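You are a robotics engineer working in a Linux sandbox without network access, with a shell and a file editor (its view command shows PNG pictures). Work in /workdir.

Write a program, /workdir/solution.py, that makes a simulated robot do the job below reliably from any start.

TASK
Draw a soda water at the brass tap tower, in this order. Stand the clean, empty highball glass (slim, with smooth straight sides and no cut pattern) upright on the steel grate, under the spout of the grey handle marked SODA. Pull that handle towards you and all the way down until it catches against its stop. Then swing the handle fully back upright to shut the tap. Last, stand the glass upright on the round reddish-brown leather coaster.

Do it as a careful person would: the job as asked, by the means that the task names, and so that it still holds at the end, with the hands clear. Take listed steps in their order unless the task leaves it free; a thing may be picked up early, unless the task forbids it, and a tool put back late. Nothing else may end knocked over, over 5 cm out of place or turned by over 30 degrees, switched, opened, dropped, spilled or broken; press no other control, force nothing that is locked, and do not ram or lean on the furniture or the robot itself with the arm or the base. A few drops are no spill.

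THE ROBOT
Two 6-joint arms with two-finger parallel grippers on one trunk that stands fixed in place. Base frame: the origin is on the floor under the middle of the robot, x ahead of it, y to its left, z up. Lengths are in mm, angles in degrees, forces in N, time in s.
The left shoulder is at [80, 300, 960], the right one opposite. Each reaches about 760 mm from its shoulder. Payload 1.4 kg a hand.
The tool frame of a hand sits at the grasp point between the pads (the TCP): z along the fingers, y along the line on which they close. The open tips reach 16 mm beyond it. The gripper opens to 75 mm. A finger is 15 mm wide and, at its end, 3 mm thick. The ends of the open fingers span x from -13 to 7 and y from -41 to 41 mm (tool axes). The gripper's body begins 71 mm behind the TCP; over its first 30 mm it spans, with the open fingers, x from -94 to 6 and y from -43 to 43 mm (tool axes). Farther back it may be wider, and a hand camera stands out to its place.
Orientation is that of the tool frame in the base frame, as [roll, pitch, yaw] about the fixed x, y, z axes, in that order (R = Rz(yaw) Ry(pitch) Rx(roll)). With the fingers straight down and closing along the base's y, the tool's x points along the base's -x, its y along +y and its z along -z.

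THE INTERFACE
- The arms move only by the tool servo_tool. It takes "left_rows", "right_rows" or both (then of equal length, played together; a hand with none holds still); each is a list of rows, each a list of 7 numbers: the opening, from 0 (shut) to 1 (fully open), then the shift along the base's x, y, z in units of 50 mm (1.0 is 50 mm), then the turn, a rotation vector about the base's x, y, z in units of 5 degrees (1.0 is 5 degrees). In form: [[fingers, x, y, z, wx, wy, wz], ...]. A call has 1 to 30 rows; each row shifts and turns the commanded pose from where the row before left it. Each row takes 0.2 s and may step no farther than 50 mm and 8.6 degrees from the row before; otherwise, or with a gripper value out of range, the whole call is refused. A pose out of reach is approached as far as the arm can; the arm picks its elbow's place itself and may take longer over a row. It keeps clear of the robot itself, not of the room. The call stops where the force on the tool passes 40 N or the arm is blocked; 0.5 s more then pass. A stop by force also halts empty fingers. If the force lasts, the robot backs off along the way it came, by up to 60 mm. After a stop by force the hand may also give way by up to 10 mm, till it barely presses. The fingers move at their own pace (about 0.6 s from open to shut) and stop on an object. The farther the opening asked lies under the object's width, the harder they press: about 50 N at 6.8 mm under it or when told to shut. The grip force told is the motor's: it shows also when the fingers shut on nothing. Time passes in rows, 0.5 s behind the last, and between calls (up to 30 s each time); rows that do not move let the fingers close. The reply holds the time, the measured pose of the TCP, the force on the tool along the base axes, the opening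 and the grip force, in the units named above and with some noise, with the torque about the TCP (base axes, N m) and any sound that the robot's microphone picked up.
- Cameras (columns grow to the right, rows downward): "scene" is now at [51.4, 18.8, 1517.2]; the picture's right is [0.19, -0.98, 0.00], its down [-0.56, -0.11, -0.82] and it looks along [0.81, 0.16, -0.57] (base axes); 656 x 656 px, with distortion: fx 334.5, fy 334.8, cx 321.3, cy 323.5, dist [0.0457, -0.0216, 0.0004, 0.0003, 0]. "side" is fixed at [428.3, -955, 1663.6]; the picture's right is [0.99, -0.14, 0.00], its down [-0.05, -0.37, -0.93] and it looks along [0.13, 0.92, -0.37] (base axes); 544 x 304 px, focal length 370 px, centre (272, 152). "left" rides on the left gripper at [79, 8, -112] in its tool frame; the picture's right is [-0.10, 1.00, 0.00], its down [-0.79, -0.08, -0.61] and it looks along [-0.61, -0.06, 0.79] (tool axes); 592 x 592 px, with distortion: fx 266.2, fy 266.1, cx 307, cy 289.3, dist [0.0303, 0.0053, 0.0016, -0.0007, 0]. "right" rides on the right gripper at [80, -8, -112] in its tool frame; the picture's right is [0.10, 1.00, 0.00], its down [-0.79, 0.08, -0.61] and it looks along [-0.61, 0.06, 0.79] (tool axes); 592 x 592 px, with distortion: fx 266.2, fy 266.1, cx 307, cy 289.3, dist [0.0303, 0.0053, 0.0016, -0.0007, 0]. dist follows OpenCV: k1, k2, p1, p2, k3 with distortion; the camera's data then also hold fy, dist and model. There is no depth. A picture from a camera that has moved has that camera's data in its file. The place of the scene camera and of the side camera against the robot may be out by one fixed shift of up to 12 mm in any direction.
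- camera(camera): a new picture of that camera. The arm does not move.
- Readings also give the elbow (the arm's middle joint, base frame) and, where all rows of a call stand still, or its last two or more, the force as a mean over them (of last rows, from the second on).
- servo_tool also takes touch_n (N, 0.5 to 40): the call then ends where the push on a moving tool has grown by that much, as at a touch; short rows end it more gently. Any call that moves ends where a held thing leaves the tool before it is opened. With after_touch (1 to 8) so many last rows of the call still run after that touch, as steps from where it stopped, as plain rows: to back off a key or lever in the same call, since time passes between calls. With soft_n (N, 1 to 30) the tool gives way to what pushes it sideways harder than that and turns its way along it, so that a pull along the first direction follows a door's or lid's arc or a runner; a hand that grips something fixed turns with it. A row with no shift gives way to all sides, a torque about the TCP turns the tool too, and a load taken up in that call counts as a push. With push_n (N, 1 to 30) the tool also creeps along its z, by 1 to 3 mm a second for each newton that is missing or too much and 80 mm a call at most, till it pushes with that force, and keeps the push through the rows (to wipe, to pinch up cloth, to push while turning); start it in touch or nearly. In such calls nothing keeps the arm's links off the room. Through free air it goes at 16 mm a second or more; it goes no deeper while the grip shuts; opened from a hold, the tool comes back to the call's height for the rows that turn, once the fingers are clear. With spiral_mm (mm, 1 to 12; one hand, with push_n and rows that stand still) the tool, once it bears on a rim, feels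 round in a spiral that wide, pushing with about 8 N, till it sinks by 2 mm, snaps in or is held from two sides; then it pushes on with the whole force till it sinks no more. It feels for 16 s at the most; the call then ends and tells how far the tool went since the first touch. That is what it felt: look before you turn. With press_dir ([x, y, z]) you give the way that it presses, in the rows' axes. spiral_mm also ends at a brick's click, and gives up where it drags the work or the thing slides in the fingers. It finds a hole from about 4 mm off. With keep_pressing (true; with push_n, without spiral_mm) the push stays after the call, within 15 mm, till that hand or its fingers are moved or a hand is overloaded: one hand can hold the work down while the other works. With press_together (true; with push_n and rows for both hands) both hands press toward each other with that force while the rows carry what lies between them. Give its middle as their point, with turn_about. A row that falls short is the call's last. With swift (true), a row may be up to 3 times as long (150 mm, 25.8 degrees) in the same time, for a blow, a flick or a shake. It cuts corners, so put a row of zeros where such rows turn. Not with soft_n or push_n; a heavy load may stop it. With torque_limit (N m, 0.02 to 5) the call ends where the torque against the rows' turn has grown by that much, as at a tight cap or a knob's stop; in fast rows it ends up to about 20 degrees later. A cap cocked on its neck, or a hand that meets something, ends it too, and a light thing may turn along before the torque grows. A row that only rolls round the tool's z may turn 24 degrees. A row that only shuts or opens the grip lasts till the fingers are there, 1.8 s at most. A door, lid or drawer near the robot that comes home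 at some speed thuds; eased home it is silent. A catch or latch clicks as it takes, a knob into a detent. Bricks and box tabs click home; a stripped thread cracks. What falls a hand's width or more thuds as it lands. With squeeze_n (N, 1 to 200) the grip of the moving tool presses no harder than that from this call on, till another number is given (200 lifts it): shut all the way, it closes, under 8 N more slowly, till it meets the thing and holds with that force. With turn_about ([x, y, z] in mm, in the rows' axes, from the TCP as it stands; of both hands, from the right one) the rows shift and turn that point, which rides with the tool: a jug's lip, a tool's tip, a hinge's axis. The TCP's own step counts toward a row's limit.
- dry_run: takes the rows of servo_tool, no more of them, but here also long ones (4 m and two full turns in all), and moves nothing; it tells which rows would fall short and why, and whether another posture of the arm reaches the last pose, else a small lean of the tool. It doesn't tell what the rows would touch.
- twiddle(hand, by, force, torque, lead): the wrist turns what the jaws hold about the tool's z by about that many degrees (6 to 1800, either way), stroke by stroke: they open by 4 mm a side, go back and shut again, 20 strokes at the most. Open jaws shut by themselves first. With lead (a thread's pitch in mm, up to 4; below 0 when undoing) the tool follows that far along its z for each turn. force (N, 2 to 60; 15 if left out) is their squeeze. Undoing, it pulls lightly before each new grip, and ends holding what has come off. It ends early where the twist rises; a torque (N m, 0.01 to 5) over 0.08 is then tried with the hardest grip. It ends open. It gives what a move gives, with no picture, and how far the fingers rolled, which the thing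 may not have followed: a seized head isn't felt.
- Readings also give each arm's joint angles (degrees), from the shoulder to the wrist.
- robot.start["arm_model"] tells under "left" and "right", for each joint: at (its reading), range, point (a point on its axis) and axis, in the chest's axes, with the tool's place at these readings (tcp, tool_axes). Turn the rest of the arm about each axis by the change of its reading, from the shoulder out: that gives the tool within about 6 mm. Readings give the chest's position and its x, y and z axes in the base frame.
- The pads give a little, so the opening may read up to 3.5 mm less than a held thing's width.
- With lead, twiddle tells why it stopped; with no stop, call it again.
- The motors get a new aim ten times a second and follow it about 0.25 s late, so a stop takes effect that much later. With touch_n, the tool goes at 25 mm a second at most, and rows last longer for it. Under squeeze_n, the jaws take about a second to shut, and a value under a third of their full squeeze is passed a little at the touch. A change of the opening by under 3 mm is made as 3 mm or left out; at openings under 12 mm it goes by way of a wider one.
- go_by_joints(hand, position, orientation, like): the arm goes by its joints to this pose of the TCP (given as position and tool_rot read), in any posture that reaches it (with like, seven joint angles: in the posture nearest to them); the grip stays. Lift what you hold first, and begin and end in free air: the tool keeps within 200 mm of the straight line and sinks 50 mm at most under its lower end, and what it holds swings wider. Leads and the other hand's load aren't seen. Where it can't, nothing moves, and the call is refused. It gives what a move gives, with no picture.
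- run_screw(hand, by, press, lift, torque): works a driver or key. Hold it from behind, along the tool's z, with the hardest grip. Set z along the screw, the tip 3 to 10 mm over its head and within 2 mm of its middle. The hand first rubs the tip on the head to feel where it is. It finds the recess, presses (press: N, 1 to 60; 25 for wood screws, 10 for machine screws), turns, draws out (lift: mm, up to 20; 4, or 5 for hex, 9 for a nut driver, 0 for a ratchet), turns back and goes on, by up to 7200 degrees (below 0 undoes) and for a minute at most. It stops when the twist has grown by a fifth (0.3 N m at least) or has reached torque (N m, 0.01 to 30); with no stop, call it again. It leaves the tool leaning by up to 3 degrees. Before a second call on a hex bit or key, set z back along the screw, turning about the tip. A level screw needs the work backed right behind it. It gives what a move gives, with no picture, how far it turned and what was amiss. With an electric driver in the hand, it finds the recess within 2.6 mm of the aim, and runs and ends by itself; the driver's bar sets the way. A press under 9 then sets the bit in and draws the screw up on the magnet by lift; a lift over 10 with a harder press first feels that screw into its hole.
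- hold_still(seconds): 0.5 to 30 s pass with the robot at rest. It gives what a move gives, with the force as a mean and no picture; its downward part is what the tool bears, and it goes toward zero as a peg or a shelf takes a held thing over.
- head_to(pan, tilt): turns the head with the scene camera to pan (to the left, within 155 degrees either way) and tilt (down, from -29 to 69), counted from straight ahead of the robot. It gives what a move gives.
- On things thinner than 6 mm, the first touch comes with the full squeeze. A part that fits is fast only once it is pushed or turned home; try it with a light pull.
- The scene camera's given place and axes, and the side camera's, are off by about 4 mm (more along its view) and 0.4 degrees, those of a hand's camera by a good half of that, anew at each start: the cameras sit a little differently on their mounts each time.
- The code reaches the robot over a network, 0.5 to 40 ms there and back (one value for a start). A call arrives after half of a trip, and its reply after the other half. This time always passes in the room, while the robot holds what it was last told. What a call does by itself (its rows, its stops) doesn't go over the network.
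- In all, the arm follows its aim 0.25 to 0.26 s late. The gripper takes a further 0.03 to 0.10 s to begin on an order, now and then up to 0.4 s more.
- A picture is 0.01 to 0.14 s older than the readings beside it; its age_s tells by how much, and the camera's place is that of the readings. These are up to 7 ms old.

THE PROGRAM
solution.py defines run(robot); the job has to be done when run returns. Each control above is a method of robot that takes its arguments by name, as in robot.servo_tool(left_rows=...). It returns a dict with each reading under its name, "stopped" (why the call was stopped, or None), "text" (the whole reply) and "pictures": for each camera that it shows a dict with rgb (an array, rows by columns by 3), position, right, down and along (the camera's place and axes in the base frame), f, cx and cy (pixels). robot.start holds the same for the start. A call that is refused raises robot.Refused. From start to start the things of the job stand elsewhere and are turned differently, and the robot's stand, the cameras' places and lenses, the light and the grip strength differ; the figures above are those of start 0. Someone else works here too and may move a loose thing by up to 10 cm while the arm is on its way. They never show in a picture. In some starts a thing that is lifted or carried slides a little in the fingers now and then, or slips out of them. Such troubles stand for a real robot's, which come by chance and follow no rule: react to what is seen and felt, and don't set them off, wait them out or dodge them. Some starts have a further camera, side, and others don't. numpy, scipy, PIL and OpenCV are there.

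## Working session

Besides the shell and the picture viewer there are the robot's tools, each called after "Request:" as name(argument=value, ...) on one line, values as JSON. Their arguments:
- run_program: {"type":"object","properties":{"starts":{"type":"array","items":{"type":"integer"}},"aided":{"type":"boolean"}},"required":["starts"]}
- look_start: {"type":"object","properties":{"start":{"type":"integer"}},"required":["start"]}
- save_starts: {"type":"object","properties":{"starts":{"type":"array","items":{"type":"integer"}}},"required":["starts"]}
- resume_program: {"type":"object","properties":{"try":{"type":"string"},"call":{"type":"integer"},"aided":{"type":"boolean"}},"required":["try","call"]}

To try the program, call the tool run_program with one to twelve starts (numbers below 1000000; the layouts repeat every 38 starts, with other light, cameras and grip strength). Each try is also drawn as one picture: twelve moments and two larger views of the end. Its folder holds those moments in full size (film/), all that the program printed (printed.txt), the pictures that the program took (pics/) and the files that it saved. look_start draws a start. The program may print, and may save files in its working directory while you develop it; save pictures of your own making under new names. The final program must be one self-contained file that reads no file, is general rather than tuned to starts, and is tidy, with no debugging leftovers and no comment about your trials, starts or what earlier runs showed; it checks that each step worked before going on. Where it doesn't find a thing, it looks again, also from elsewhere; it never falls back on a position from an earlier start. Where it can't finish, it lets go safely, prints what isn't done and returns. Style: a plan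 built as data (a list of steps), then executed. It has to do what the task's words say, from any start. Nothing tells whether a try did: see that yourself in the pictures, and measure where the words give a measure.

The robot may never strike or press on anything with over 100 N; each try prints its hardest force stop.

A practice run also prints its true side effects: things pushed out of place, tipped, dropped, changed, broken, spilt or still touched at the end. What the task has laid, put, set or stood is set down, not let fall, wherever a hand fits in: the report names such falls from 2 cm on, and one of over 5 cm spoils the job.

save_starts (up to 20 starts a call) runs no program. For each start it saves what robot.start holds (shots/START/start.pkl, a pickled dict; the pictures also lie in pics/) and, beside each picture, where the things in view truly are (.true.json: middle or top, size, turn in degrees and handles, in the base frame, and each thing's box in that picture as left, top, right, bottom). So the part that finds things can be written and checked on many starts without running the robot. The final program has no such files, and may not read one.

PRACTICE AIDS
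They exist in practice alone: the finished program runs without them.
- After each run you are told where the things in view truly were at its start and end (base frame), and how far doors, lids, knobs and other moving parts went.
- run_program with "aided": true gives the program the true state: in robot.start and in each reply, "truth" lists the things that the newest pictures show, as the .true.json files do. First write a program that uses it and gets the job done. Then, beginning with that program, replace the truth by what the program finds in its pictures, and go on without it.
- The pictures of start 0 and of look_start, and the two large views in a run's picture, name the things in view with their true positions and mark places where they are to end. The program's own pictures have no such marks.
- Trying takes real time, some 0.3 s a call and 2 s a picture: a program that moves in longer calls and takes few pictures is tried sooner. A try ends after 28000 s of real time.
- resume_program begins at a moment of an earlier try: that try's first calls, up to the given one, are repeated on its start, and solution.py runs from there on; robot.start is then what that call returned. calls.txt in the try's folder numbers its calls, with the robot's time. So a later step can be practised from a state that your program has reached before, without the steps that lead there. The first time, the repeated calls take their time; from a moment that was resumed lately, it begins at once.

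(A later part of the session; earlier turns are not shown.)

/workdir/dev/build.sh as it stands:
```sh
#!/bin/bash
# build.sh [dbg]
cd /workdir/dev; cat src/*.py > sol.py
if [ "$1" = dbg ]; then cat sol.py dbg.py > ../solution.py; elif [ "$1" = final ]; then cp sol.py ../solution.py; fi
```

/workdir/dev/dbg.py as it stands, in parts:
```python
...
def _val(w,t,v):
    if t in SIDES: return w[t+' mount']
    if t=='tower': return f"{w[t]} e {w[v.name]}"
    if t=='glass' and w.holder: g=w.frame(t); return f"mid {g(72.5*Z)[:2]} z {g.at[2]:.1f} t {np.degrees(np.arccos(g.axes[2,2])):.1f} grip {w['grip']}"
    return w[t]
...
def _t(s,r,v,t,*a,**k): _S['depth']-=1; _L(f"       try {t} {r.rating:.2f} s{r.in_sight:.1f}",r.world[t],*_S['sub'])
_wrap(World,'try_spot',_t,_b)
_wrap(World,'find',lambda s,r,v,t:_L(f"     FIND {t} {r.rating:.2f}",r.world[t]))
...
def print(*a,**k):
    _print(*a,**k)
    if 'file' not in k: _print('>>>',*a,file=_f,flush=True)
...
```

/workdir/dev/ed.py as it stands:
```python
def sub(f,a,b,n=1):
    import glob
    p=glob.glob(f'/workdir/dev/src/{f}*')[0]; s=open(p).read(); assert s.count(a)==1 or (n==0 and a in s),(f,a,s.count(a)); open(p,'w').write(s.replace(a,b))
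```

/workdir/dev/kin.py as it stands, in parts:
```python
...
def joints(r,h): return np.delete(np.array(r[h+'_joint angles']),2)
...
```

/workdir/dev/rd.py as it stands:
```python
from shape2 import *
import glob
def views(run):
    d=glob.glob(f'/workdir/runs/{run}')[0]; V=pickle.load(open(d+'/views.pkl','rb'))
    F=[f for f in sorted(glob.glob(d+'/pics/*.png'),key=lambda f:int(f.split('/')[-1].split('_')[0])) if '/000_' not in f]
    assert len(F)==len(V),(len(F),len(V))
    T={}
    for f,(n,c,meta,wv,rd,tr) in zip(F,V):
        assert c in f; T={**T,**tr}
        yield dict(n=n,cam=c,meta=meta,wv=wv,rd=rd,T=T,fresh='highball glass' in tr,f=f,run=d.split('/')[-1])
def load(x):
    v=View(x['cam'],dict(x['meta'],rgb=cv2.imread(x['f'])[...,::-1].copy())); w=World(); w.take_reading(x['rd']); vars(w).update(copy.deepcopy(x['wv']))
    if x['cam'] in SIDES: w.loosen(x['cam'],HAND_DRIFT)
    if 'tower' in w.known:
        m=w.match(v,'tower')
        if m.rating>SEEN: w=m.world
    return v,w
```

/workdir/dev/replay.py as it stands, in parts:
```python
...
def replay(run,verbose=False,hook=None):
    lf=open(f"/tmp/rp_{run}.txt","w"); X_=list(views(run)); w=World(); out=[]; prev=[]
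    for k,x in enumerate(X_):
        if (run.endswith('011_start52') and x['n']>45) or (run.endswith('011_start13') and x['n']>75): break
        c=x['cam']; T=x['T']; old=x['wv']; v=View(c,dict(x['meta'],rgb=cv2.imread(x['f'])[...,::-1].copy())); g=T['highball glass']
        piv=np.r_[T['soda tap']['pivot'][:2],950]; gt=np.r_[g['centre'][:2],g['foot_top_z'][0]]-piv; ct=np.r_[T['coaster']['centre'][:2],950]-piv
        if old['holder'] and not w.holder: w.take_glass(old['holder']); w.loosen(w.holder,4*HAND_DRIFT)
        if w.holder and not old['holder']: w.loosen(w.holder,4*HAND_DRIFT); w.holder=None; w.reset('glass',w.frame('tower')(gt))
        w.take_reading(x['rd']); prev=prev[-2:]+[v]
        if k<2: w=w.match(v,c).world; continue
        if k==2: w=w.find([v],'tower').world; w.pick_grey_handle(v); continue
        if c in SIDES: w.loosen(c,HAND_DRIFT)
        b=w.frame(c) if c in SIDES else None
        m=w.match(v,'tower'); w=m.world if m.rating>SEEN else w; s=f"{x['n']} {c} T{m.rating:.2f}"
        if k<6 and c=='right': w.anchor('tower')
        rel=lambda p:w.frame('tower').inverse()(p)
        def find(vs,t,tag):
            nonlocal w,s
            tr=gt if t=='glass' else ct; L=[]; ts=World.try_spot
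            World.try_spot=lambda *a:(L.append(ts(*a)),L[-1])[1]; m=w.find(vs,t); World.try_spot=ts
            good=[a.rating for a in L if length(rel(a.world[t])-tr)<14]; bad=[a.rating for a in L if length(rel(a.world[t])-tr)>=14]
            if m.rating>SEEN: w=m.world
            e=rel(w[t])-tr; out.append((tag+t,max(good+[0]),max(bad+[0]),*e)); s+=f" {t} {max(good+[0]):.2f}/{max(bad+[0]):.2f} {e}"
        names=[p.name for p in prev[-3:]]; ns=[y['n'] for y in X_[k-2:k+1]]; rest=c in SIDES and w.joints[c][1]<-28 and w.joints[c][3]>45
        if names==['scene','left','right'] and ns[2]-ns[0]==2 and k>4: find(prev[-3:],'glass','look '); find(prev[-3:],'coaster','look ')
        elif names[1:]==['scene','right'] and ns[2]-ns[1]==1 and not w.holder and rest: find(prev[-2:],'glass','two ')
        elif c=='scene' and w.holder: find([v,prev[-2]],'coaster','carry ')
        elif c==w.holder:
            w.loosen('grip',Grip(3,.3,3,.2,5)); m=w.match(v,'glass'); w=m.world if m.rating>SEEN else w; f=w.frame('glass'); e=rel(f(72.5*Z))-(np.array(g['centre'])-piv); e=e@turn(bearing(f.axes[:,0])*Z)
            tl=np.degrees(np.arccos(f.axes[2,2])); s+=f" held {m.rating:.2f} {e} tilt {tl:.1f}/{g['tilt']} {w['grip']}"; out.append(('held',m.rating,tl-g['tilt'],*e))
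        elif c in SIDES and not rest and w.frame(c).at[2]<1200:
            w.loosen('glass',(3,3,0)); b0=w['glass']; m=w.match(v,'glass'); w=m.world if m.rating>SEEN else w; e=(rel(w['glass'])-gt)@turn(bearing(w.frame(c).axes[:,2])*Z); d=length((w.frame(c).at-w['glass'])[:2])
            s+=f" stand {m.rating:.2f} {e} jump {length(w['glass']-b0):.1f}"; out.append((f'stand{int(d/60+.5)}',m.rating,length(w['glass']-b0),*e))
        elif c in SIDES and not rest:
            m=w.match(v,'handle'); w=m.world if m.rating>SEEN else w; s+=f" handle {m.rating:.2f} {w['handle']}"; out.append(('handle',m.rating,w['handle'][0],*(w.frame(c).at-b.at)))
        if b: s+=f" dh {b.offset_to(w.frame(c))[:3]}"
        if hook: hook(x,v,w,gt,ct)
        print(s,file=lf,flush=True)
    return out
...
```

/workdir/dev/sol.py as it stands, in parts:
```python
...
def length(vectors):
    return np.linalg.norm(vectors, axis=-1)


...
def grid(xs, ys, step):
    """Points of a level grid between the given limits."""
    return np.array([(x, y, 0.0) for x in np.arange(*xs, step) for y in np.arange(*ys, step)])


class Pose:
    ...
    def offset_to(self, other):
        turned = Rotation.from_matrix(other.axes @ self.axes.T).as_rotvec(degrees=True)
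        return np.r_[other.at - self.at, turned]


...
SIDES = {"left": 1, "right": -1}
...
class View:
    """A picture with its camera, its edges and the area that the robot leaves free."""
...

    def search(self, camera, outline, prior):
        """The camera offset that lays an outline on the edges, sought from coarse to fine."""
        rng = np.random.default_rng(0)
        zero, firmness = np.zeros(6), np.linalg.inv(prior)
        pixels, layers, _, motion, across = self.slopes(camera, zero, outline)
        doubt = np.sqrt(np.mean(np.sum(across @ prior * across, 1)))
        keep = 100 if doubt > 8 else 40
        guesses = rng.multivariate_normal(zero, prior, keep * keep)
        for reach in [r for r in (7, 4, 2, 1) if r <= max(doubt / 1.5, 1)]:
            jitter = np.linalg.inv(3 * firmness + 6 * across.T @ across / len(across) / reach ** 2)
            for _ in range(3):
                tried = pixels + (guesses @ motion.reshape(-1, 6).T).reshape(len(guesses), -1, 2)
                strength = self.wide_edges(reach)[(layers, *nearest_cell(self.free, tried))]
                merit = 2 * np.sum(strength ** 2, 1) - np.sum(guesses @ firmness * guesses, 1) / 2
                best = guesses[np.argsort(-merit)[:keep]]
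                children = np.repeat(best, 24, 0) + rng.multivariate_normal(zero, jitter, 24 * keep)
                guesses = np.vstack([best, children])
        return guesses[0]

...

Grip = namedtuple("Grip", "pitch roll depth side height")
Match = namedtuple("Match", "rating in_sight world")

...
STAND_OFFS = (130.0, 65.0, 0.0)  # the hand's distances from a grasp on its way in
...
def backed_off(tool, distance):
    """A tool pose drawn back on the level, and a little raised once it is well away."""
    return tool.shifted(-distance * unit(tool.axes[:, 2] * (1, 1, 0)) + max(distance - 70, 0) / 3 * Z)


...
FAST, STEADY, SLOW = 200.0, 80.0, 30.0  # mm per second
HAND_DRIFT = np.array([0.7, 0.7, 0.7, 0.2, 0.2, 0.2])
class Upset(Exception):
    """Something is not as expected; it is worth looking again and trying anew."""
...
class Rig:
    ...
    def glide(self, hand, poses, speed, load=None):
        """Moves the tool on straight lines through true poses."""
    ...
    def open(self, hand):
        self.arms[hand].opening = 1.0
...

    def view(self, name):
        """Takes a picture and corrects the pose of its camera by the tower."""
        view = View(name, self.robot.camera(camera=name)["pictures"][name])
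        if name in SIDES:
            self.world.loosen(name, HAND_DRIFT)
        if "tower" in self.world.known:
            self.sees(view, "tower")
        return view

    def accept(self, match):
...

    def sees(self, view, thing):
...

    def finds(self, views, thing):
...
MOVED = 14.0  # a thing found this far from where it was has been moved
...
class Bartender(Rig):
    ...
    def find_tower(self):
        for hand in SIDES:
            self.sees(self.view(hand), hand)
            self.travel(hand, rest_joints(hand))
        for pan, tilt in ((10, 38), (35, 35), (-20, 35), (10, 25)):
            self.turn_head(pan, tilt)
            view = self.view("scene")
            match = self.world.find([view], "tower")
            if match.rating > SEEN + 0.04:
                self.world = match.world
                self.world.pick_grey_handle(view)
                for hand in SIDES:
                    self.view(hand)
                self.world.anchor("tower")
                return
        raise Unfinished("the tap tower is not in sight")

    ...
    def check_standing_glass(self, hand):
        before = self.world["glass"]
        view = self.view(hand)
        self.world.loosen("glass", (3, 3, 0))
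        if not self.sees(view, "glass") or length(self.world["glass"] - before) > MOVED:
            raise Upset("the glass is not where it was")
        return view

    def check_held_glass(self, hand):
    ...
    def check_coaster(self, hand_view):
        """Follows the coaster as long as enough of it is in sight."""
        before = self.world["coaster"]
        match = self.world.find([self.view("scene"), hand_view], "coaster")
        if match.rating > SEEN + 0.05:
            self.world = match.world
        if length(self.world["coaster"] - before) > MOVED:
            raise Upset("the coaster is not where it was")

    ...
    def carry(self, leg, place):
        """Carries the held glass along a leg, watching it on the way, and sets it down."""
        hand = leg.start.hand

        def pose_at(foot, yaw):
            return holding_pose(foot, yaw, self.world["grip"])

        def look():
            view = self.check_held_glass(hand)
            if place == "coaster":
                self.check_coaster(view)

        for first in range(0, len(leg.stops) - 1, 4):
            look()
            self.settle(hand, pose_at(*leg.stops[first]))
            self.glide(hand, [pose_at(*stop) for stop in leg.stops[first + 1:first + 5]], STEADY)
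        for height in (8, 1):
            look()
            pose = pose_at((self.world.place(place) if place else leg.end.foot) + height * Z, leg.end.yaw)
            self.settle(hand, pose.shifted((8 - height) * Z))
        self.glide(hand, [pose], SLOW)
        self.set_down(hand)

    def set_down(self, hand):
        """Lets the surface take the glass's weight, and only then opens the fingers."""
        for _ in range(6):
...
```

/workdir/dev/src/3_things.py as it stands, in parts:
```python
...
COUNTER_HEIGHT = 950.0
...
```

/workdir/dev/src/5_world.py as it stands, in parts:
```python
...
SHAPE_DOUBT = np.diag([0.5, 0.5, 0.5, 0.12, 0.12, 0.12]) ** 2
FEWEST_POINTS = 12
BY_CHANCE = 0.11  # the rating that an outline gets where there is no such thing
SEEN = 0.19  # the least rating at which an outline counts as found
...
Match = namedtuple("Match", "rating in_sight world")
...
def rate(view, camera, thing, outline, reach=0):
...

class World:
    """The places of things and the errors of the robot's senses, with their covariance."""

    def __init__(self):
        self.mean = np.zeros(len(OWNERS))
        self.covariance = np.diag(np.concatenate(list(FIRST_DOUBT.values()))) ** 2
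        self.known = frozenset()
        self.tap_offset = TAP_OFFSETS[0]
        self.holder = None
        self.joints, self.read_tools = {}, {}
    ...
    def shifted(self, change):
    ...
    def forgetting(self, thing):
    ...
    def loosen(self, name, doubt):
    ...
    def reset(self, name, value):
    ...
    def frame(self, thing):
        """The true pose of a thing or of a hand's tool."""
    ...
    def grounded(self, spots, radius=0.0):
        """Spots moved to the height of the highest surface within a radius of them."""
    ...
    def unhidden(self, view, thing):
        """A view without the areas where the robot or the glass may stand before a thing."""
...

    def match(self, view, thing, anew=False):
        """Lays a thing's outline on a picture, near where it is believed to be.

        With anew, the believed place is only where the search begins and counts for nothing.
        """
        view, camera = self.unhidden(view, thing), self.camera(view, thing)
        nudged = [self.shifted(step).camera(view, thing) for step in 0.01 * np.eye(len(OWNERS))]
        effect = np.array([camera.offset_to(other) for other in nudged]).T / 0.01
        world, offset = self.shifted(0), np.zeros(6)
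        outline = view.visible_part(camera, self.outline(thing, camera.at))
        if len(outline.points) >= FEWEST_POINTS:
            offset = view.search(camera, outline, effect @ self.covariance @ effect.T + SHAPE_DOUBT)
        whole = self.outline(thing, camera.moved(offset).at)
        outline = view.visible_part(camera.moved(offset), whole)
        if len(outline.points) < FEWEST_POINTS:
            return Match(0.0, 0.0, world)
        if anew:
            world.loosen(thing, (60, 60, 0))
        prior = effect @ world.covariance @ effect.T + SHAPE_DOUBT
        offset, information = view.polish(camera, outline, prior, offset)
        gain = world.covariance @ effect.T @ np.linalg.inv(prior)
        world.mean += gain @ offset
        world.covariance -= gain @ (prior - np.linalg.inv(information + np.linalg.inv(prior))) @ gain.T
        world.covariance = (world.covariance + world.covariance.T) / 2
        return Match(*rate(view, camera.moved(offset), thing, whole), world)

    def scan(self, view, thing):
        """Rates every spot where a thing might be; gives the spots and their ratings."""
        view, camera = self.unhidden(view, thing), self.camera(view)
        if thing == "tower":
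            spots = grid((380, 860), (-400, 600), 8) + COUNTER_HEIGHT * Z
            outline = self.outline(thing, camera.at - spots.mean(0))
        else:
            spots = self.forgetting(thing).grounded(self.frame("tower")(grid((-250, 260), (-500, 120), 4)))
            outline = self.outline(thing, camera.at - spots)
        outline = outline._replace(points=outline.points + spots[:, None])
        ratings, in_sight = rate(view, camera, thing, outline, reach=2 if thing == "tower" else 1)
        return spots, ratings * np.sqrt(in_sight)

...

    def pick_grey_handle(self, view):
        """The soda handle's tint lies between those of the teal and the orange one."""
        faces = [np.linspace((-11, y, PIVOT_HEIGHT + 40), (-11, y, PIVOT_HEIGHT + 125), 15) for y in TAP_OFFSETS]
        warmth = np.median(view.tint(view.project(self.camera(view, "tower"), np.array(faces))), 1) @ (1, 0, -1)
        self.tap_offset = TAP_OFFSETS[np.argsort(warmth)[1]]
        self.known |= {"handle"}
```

View /workdir/dev/m.png

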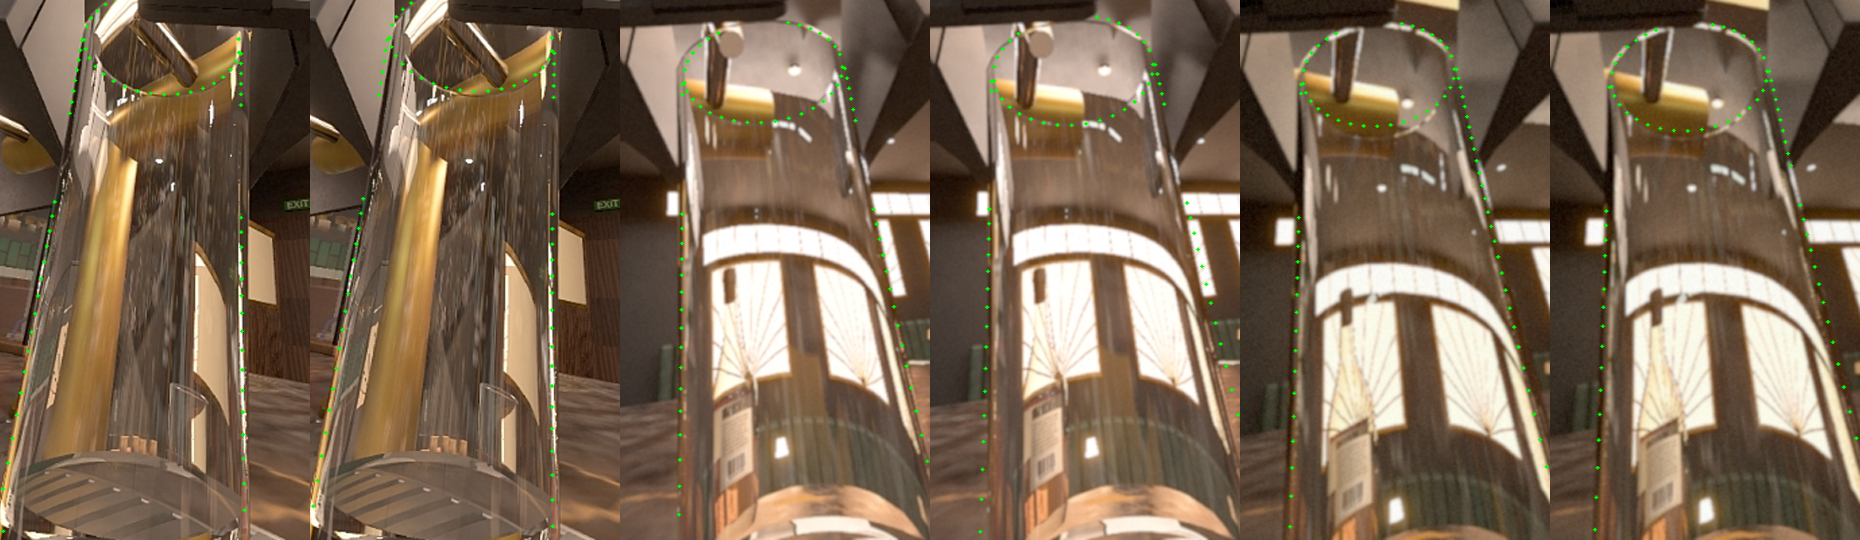

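```bash
cd /workdir/dev; python3 - <<'E'
from ed import sub
s=open('src/5_world.py').read()
a=s.index('    def scan('); b=s.index('    def pick_grey_handle')
s=s[:a]+'''    def scan(self, view, thing, spots):
        """Rates a thing's outline at many spots at once."""
        view, camera = self.unhidden(view, thing), self.camera(view)
        outline = self.outline(thing, camera.at - (spots.mean(0) if thing == "tower" else spots))
        outline = outline._replace(points=outline.points + spots[:, None])
        return rate(view, camera, thing, outline, reach=2 if thing == "tower" else 1)

    def track(self, views, thing, spot=None):
        """Matches a thing in several pictures, near its believed place or else near a spot."""
        world, ratings = self.shifted(0), []
        if spot is None:
            world.loosen(thing, NUDGE)
        else:
            world.reset(thing, spot * (1, 1, 0) if thing == "tower" else spot)
        for view in views:
            match = world.match(view, thing)
            ratings.append(match[:2])
            if match.rating > SEEN:
                world = match.world
        return Match(*pooled(ratings), world)

    def find(self, views, thing):
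        """Seeks a thing anywhere in the working area."""
        if thing == "tower":
            spots = grid((380, 860), (-400, 600), 8) + COUNTER_HEIGHT * Z
        else:
            spots = self.forgetting(thing).grounded(self.frame("tower")(grid((-250, 260), (-500, 120), 4)))
        ratings, _ = pooled([self.scan(view, thing, spots) for view in views])
        matches = []
        for _ in range(4):
            spot = spots[ratings.argmax()]
            ratings[length(spots - spot) < 20] = -1
            matches.append(self.track(views, thing, spot))
        best = max(matches, key=lambda match: match.rating)
        kept = self.track(views, thing) if thing in self.known else best
        return kept if kept.rating > max(SEEN, 0.85 * best.rating) else best

'''+s[b:]
open('src/5_world.py','w').write(s)
sub('5','''class World:
''','''def pooled(ratings):
    """One rating from those of several pictures, and how much was in sight in all."""
    in_sight = sum(share for _, share in ratings)
    evidence = sum((rating - BY_CHANCE) * share for rating, share in ratings)
    return BY_CHANCE + evidence / np.sqrt(in_sight + 0.3), in_sight


class World:
''')
sub('5','''    def match(self, view, thing, anew=False):
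        """Lays a thing's outline on a picture, near where it is believed to be.

        With anew, the believed place is only where the search begins and counts for nothing.
        """
''','''    def match(self, view, thing):
        """Lays a thing's outline on a picture, near where it is believed to be."""
''')
sub('5','''        world, offset = self.shifted(0), np.zeros(6)
''','''        prior = effect @ self.covariance @ effect.T + SHAPE_DOUBT
        world, offset = self.shifted(0), np.zeros(6)
''')
sub('5','outline, effect @ self.covariance @ effect.T + SHAPE_DOUBT)','outline, prior)')
sub('5','''        if anew:
            world.loosen(thing, (60, 60, 0))
        prior = effect @ world.covariance @ effect.T + SHAPE_DOUBT
''','')
sub('5','FEWEST_POINTS =','NUDGE = (1.5, 1.5, 0)  # doubt that a standing thing gains between two looks\nFEWEST_POINTS =')
s=open('replay.py').read()
s=s.replace('World.try_spot','World.track').replace("w.holder=None; w.reset('glass',w.frame('tower')(gt))","w.holder=None; w.reset('glass',w.frame('tower')(gt+(-3,1,0)))")
s=s.replace("        m=w.match(v,'tower');","""        rest=c in SIDES and w.joints[c][1]<-28 and w.joints[c][3]>45
        if c in SIDES and not rest and not w.holder and w.frame(c).at[2]<1200:
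            w.loosen('glass',(2,2,0)); b0=w['glass']; mg=w.match(v,'glass'); w=mg.world if mg.rating>SEEN else w
        m=w.match(v,'tower');""").replace("w.loosen('glass',(3,3,0)); b0=w['glass']; m=w.match(v,'glass'); w=m.world if m.rating>SEEN else w;","m=mg;")
open('replay.py','w').write(s)
E
./build.sh dbg; OMP_NUM_THREADS=1 timeout 570 python3 replay.py '01[01]_*'; grep -H -E " glass | coaster " /tmp/rp_* | cut -c18-| cut -d' ' -f1,4- | sed 's/dh.*//'
```

```text
carry coaster  30 r [0.11 0.11 0.25] 2nd [0.07 0.14 0.26] mean [-0.8  1.4  0. ] sd [1.3 0.7 0.1] max [3.1 2.7 0.1]
handle         24 r [0.34 0.36 0.4 ] 2nd [-1.11 -0.19  0.44] mean [ 0.1  1.2 -0.9] sd [1.5 2.  0.9] max [5.2 6.4 2.5]
held           64 r [0.22 0.24 0.31] 2nd [-3.78 -0.34  3.09] mean [-2.5 -0.4  0.7] sd [2.9 1.6 2.1] max [8.7 5.6 5.7]
look coaster   33 r [0.11 0.33 0.62] 2nd [0.   0.08 0.15] mean [-1.6  0.5  0. ] sd [2.4 1.1 0. ] max [11.5  2.2  0.1]
look glass     33 r [0.23 0.27 0.32] 2nd [0.   0.2  0.34] mean [-1.3 -0.5  0.2] sd [1.9 1.5 0.2] max [6.3 4.4 0.9]
stand0         13 r [0.23 0.23 0.27] 2nd [0.05 0.88 4.15] mean [-1.5  0.2  0.3] sd [1.6 1.9 0.3] max [4.7 3.5 0.9]
stand1         13 r [0.25 0.27 0.29] 2nd [0.48 1.36 2.54] mean [-1.3  0.3  0.3] sd [2.2 1.9 0.3] max [5.2 3.  0.9]
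stand2         16 r [0.25 0.26 0.3 ] 2nd [0.5  1.53 5.49] mean [-1.1 -0.1  0.4] sd [2.  1.6 0.2] max [4.6 3.  0.9]
two glass      9 r [0.23 0.24 0.25] 2nd [0.14 0.2  0.25] mean [-1.5 -0.3  0.3] sd [1.  1.  0.2] max [2.6 2.6 0.8]
8.txt:9 glass 0.48/0.17 [ 2.  -2.   0.2] coaster 0.55/0.09 [ 2.6 -0.3 -0. ] 
8.txt:42 glass 0.37/0.16 [-1.5 -0.4  0.2] coaster 0.60/0.08 [ 1.2  0.8 -0. ] 
8.txt:51 glass 0.33/0.14 [-1.1 -0.1  0.2] 
8.txt:72 glass 0.34/0.20 [-1.3 -0.1  0.3] coaster 0.59/0.10 [0.9 1.2 0. ] 
8.txt:87 coaster 0.20/0.11 [0.4 1.4 0. ]
8.txt:93 coaster 0.11/0.16 [0.3 1.3 0. ]
8.txt:98 coaster 0.11/0.07 [0.4 1.3 0. ]
8.txt:104 coaster 0.30/0.14 [0.6 1.  0. ]
8.txt:108 coaster 0.31/0.14 [0.7 0.6 0. ]
8.txt:117 glass 0.39/0.28 [-2.2  0.5  0.2] coaster 0.35/0.06 [1. 1. 0.] 
13.txt:11 glass 0.39/0.16 [-0.9  0.2  0.2] coaster 0.50/0.05 [-4.  -1.3  0. ] 
13.txt:49 glass 0.30/0.23 [ 0.7 -2.8  0.2] coaster 0.66/0.12 [-3.  -1.3  0. ] 
13.txt:62 glass 0.23/0.21 [ 0.4 -2.6  0.2] 
13.txt:72 glass 0.32/0.24 [ 1.6 -3.1  0.3] coaster 0.66/0.14 [-2.5 -1.1  0. ] 
28.txt:11 glass 0.34/0.13 [-1.6  1.   0. ] coaster 0.66/0.11 [-1.7  0.3  0. ] 
28.txt:50 glass 0.33/0.25 [-1.9 -2.4  0.2] coaster 0.62/0.06 [-1.6  0.8  0. ] 
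28.txt:59 glass 0.28/0.25 [-1.9 -1.3  0.1] 
28.txt:79 glass 0.33/0.22 [-1.7 -1.6  0.3] coaster 0.62/0.08 [-1.4  1.3  0. ] 
28.txt:94 coaster 0.42/0.12 [-2.   1.4  0. ]
28.txt:99 coaster 0.39/0.12 [-2.5  1.3  0. ]
28.txt:104 coaster 0.28/0.18 [-2.9  1.2  0. ]
28.txt:108 coaster 0.11/0.15 [-3.   1.2  0. ]
28.txt:113 coaster 0.11/0.15 [-3.1  1.2  0. ]
28.txt:124 glass 0.34/0.20 [-5.2  0.1 -0.1] coaster 0.11/0.04 [-3.1  1.2  0. ] 
38.txt:11 glass 0.32/0.22 [-1.9 -0.8  0.1] coaster 0.67/0.10 [-3.  -0.6  0. ] 
38.txt:53 glass 0.24/0.24 [-1.7 -2.3  0. ] coaster 0.66/0.03 [-2.9 -0.3  0. ] 
38.txt:59 glass 0.23/0.19 [-2.7 -1.1  0.1] coaster 0.66/0.10 [-3.2  0.3  0. ] 
38.txt:67 glass 0.27/0.25 [-0.9  0.5  0.2] coaster 0.66/0.03 [-2.9  0.4  0.1] 
38.txt:80 glass 0.25/0.25 [-0.   0.7  0.2] 
38.txt:100 glass 0.28/0.23 [-0.2  0.6  0.2] coaster 0.66/0.03 [-2.7  0.8  0.1] 
38.txt:131 glass 0.34/0.23 [-1.1 -0.4  0.3] coaster 0.64/0.15 [-2.4  1.1  0.1] 
38.txt:147 coaster 0.11/0.18 [-2.4  1.1  0.1]
38.txt:153 coaster 0.25/0.13 [-1.2 -0.8  0.1]
38.txt:159 coaster 0.11/0.19 [-1.3 -0.6  0.1]
38.txt:162 coaster 0.27/0.19 [-1.1  2.7 -0. ]
38.txt:167 coaster 0.29/0.18 [-1.9  2.4 -0. ]
38.txt:179 glass 0.33/0.31 [-6.3  1.4 -0. ] coaster 0.23/0.08 [-11.5  -0.4   0. ] 
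4.txt:11 glass 0.32/0.22 [0.4 0.1 0.1] coaster 0.62/0.00 [1.2 0.2 0. ] 
4.txt:48 glass 0.30/0.21 [-1.1 -0.7  0.2] coaster 0.62/0.09 [1.1 0.7 0. ] 
4.txt:57 glass 0.25/0.23 [-1.2 -0.4  0.2] 
4.txt:77 glass 0.29/0.15 [-1.2 -0.7  0.3] coaster 0.62/0.09 [1.3 1.2 0. ] 
4.txt:97 coaster 0.36/0.26 [1.  1.3 0. ]
4.txt:103 coaster 0.25/0.17 [ 0.4  1.6 -0. ]
4.txt:109 coaster 0.11/0.09 [ 0.5  1.6 -0. ]
4.txt:115 coaster 0.11/0.10 [ 0.4  1.6 -0. ]
4.txt:121 coaster 0.11/0.14 [ 0.4  1.6 -0. ]
4.txt:126 coaster 0.26/0.15 [ 0.4  1.7 -0. ]
4.txt:130 coaster 0.25/0.14 [ 0.5  2.  -0. ]
4.txt:139 glass 0.30/0.00 [-1.6  2.   0. ] coaster 0.38/0.10 [0.2 2.  0. ] 
4.txt:158 coaster 0.26/0.14 [-0.1  1.8  0. ]
4.txt:164 coaster 0.27/0.16 [-0.1  1.7  0. ]
4.txt:167 coaster 0.27/0.15 [-0.3  1.7  0. ]
4.txt:177 glass 0.36/0.34 [-3.7  2.   0. ] coaster 0.28/0.05 [-0.8  1.9  0. ] 
52.txt:11 glass 0.38/0.15 [ 3.6 -4.4  0.1] coaster 0.68/0.00 [-1.5 -1.6 -0. ] 
52.txt:24 glass 0.38/0.17 [ 1.3 -2.   0.4] coaster 0.69/0.00 [-2.1 -1.3  0. ] 
52.txt:37 glass 0.39/0.17 [ 0.9 -1.6  0.5] coaster 0.68/0.00 [-2.1 -1.2  0. ] 
72.txt:11 glass 0.26/0.13 [-1.4  1.8  0.1] coaster 0.61/0.00 [-1.9  1.4  0. ] 
72.txt:58 glass 0.28/0.20 [-1.7 -0.   0.2] coaster 0.62/0.14 [-1.7  1.6  0. ] 
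72.txt:68 glass 0.24/0.19 [-1.9  0.3  0.3] 
72.txt:78 glass 0.28/0.19 [-1.5  0.1  0.5] coaster 0.61/0.13 [-1.5  1.4  0.1] 
72.txt:89 glass 0.24/0.20 [-2.2  0.2  0.5] 
72.txt:99 glass 0.28/0.19 [-2.1  0.3  0.7] coaster 0.61/0.11 [-1.8  1.7  0.1] 
72.txt:113 glass 0.24/0.17 [-2.6  0.6  0.7] 
72.txt:123 glass 0.29/0.20 [-2.1 -0.1  0.8] coaster 0.61/0.11 [-1.4  1.8  0.1] 
72.txt:136 glass 0.25/0.20 [-2.6  0.   0.8] 
72.txt:155 glass 0.29/0.21 [-2.4 -0.1  0.9] coaster 0.61/0.13 [-1.3  1.9  0.1] 
72.txt:171 coaster 0.25/0.14 [-1.9  1.8  0.1]
72.txt:175 coaster 0.11/0.13 [-1.9  1.8  0.1]
72.txt:179 coaster 0.11/0.11 [-1.9  1.8  0.1]
72.txt:182 coaster 0.29/0.17 [-1.9  1.8  0.1]
72.txt:187 coaster 0.27/0.11 [-1.8  2.1  0.1]
72.txt:199 glass 0.26/0.20 [-3.1  0.9  0.1] coaster 0.33/0.08 [-1.5  2.2  0.1] 
```

```bash
cd /workdir/dev; python3 - <<'E'
from ed import sub
sub('5','''        matches = []
        for _ in range(4):
            spot = spots[ratings.argmax()]
            ratings[length(spots - spot) < 20] = -1
            matches.append(self.track(views, thing, spot))
        best = max(matches, key=lambda match: match.rating)
        kept = self.track(views, thing) if thing in self.known else best
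        return kept if kept.rating > max(SEEN, 0.85 * best.rating) else best
''','''        matches = [self.track(views, thing)] if thing in self.known else []
        for _ in range(4):
            spot = spots[ratings.argmax()]
            ratings[length(spots - spot) < 20] = -1
            match = self.track(views, thing, spot)
            matches.append(match._replace(rating=match.rating - NEW_PLACE_HANDICAP[thing]))
        return max(matches, key=lambda match: match.rating)
''')
sub('5','''
Grip = namedtuple''','''NEW_PLACE_HANDICAP = {"tower": 0.04, "glass": 0.03, "coaster": 0.1}

Grip = namedtuple''')
sub('7','''    def view(self, name):
        """Takes a picture and corrects the pose of its camera by the tower."""
        view = View(name, self.robot.camera(camera=name)["pictures"][name])
        if name in SIDES:
            self.world.loosen(name, HAND_DRIFT)
        if "tower" in self.world.known:
            self.sees(view, "tower")
        return view
''','''    def snap(self, name):
        if name in SIDES:
            self.world.loosen(name, HAND_DRIFT)
        return View(name, self.robot.camera(camera=name)["pictures"][name])

    def view(self, name):
        """Takes a picture and corrects the pose of its camera by the tower."""
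        view = self.snap(name)
        self.sees(view, "tower")
        return view
''')
sub('8','self.sees(self.view(hand), hand)','self.sees(self.snap(hand), hand)')
sub('8','''            view = self.view("scene")
            match = self.world.find([view], "tower")
            if match.rating > SEEN + 0.04:
                self.world = match.world
''','''            view = self.snap("scene")
            if self.finds([view], "tower"):
''')
sub('8','''        before = self.world["glass"]
        view = self.view(hand)
        self.world.loosen("glass", (3, 3, 0))
        if not self.sees(view, "glass") or length(self.world["glass"] - before) > MOVED:
            raise Upset("the glass is not where it was")
        return view
''','''        before, view = self.world["glass"], self.snap(hand)
        self.world.loosen("glass", (2.5, 2.5, 0))
        if not self.sees(view, "glass") or length(self.world["glass"] - before) > MOVED:
            raise Upset("the glass is not where it was")
        self.sees(view, "tower")
        if "coaster" in self.world.known:
            self.accept(self.world.track([view], "coaster"))
''')
sub('8','''        match = self.world.find([self.view("scene"), hand_view], "coaster")
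        if match.rating > SEEN + 0.05:
            self.world = match.world
''','''        self.finds([self.view("scene"), hand_view], "coaster")
''')
sub('8','''        self.glide(hand, [pose], SLOW)
        self.set_down(hand)
''','''        self.glide(hand, [pose], SLOW)
        self.set_down(hand)
        self.glide(hand, [backed_off(self.world.frame(hand), STAND_OFFS[1])], STEADY)
        self.check_standing_glass(hand)
''')
s=open('dbg.py').read()
s=s.replace("'try_spot'","'track'").replace("e {w[v.name]}","e {w[v.name] if v.name=='scene' else w.read_tools[v.name].offset_to(w.frame(v.name))}")
open('dbg.py','w').write(s)
E
./build.sh dbg; cat > sm.py <<'E'
"""short summary of runs"""
import sys,glob,re,numpy as np
for d in sorted(glob.glob('/workdir/runs/'+sys.argv[1])):
    L=open(d+'/log.txt').read().split('\n')
    g=[float(l.split()[1]) for l in L if l.startswith('     glass') and 'mid' not in l]; h=[float(l.split()[1]) for l in L if l.startswith('     glass') and 'mid' in l]
    F=lambda t:[float(l.split()[2]) for l in L if l.startswith('     FIND '+t)]
    hd=[float(l.split()[1]) for l in L if l.startswith('     handle') and 's0.0' not in l]
    f=max(np.linalg.norm([float(x) for x in m.split()]) for l in L for m in re.findall(r' F\[([^\]]*)\]',l))
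    print(d.split('/')[-1],'picks',sum(l.startswith('== pick') for l in L),'tower',F('tower'),'glass',F('glass'),'stand',min(g+[9]),'held',min(h+[9]),'handle',min(hd+[9]),'F',round(f),[l.strip() for l in L if '!!' in l][:4])
E
```

```text
(no output)
```

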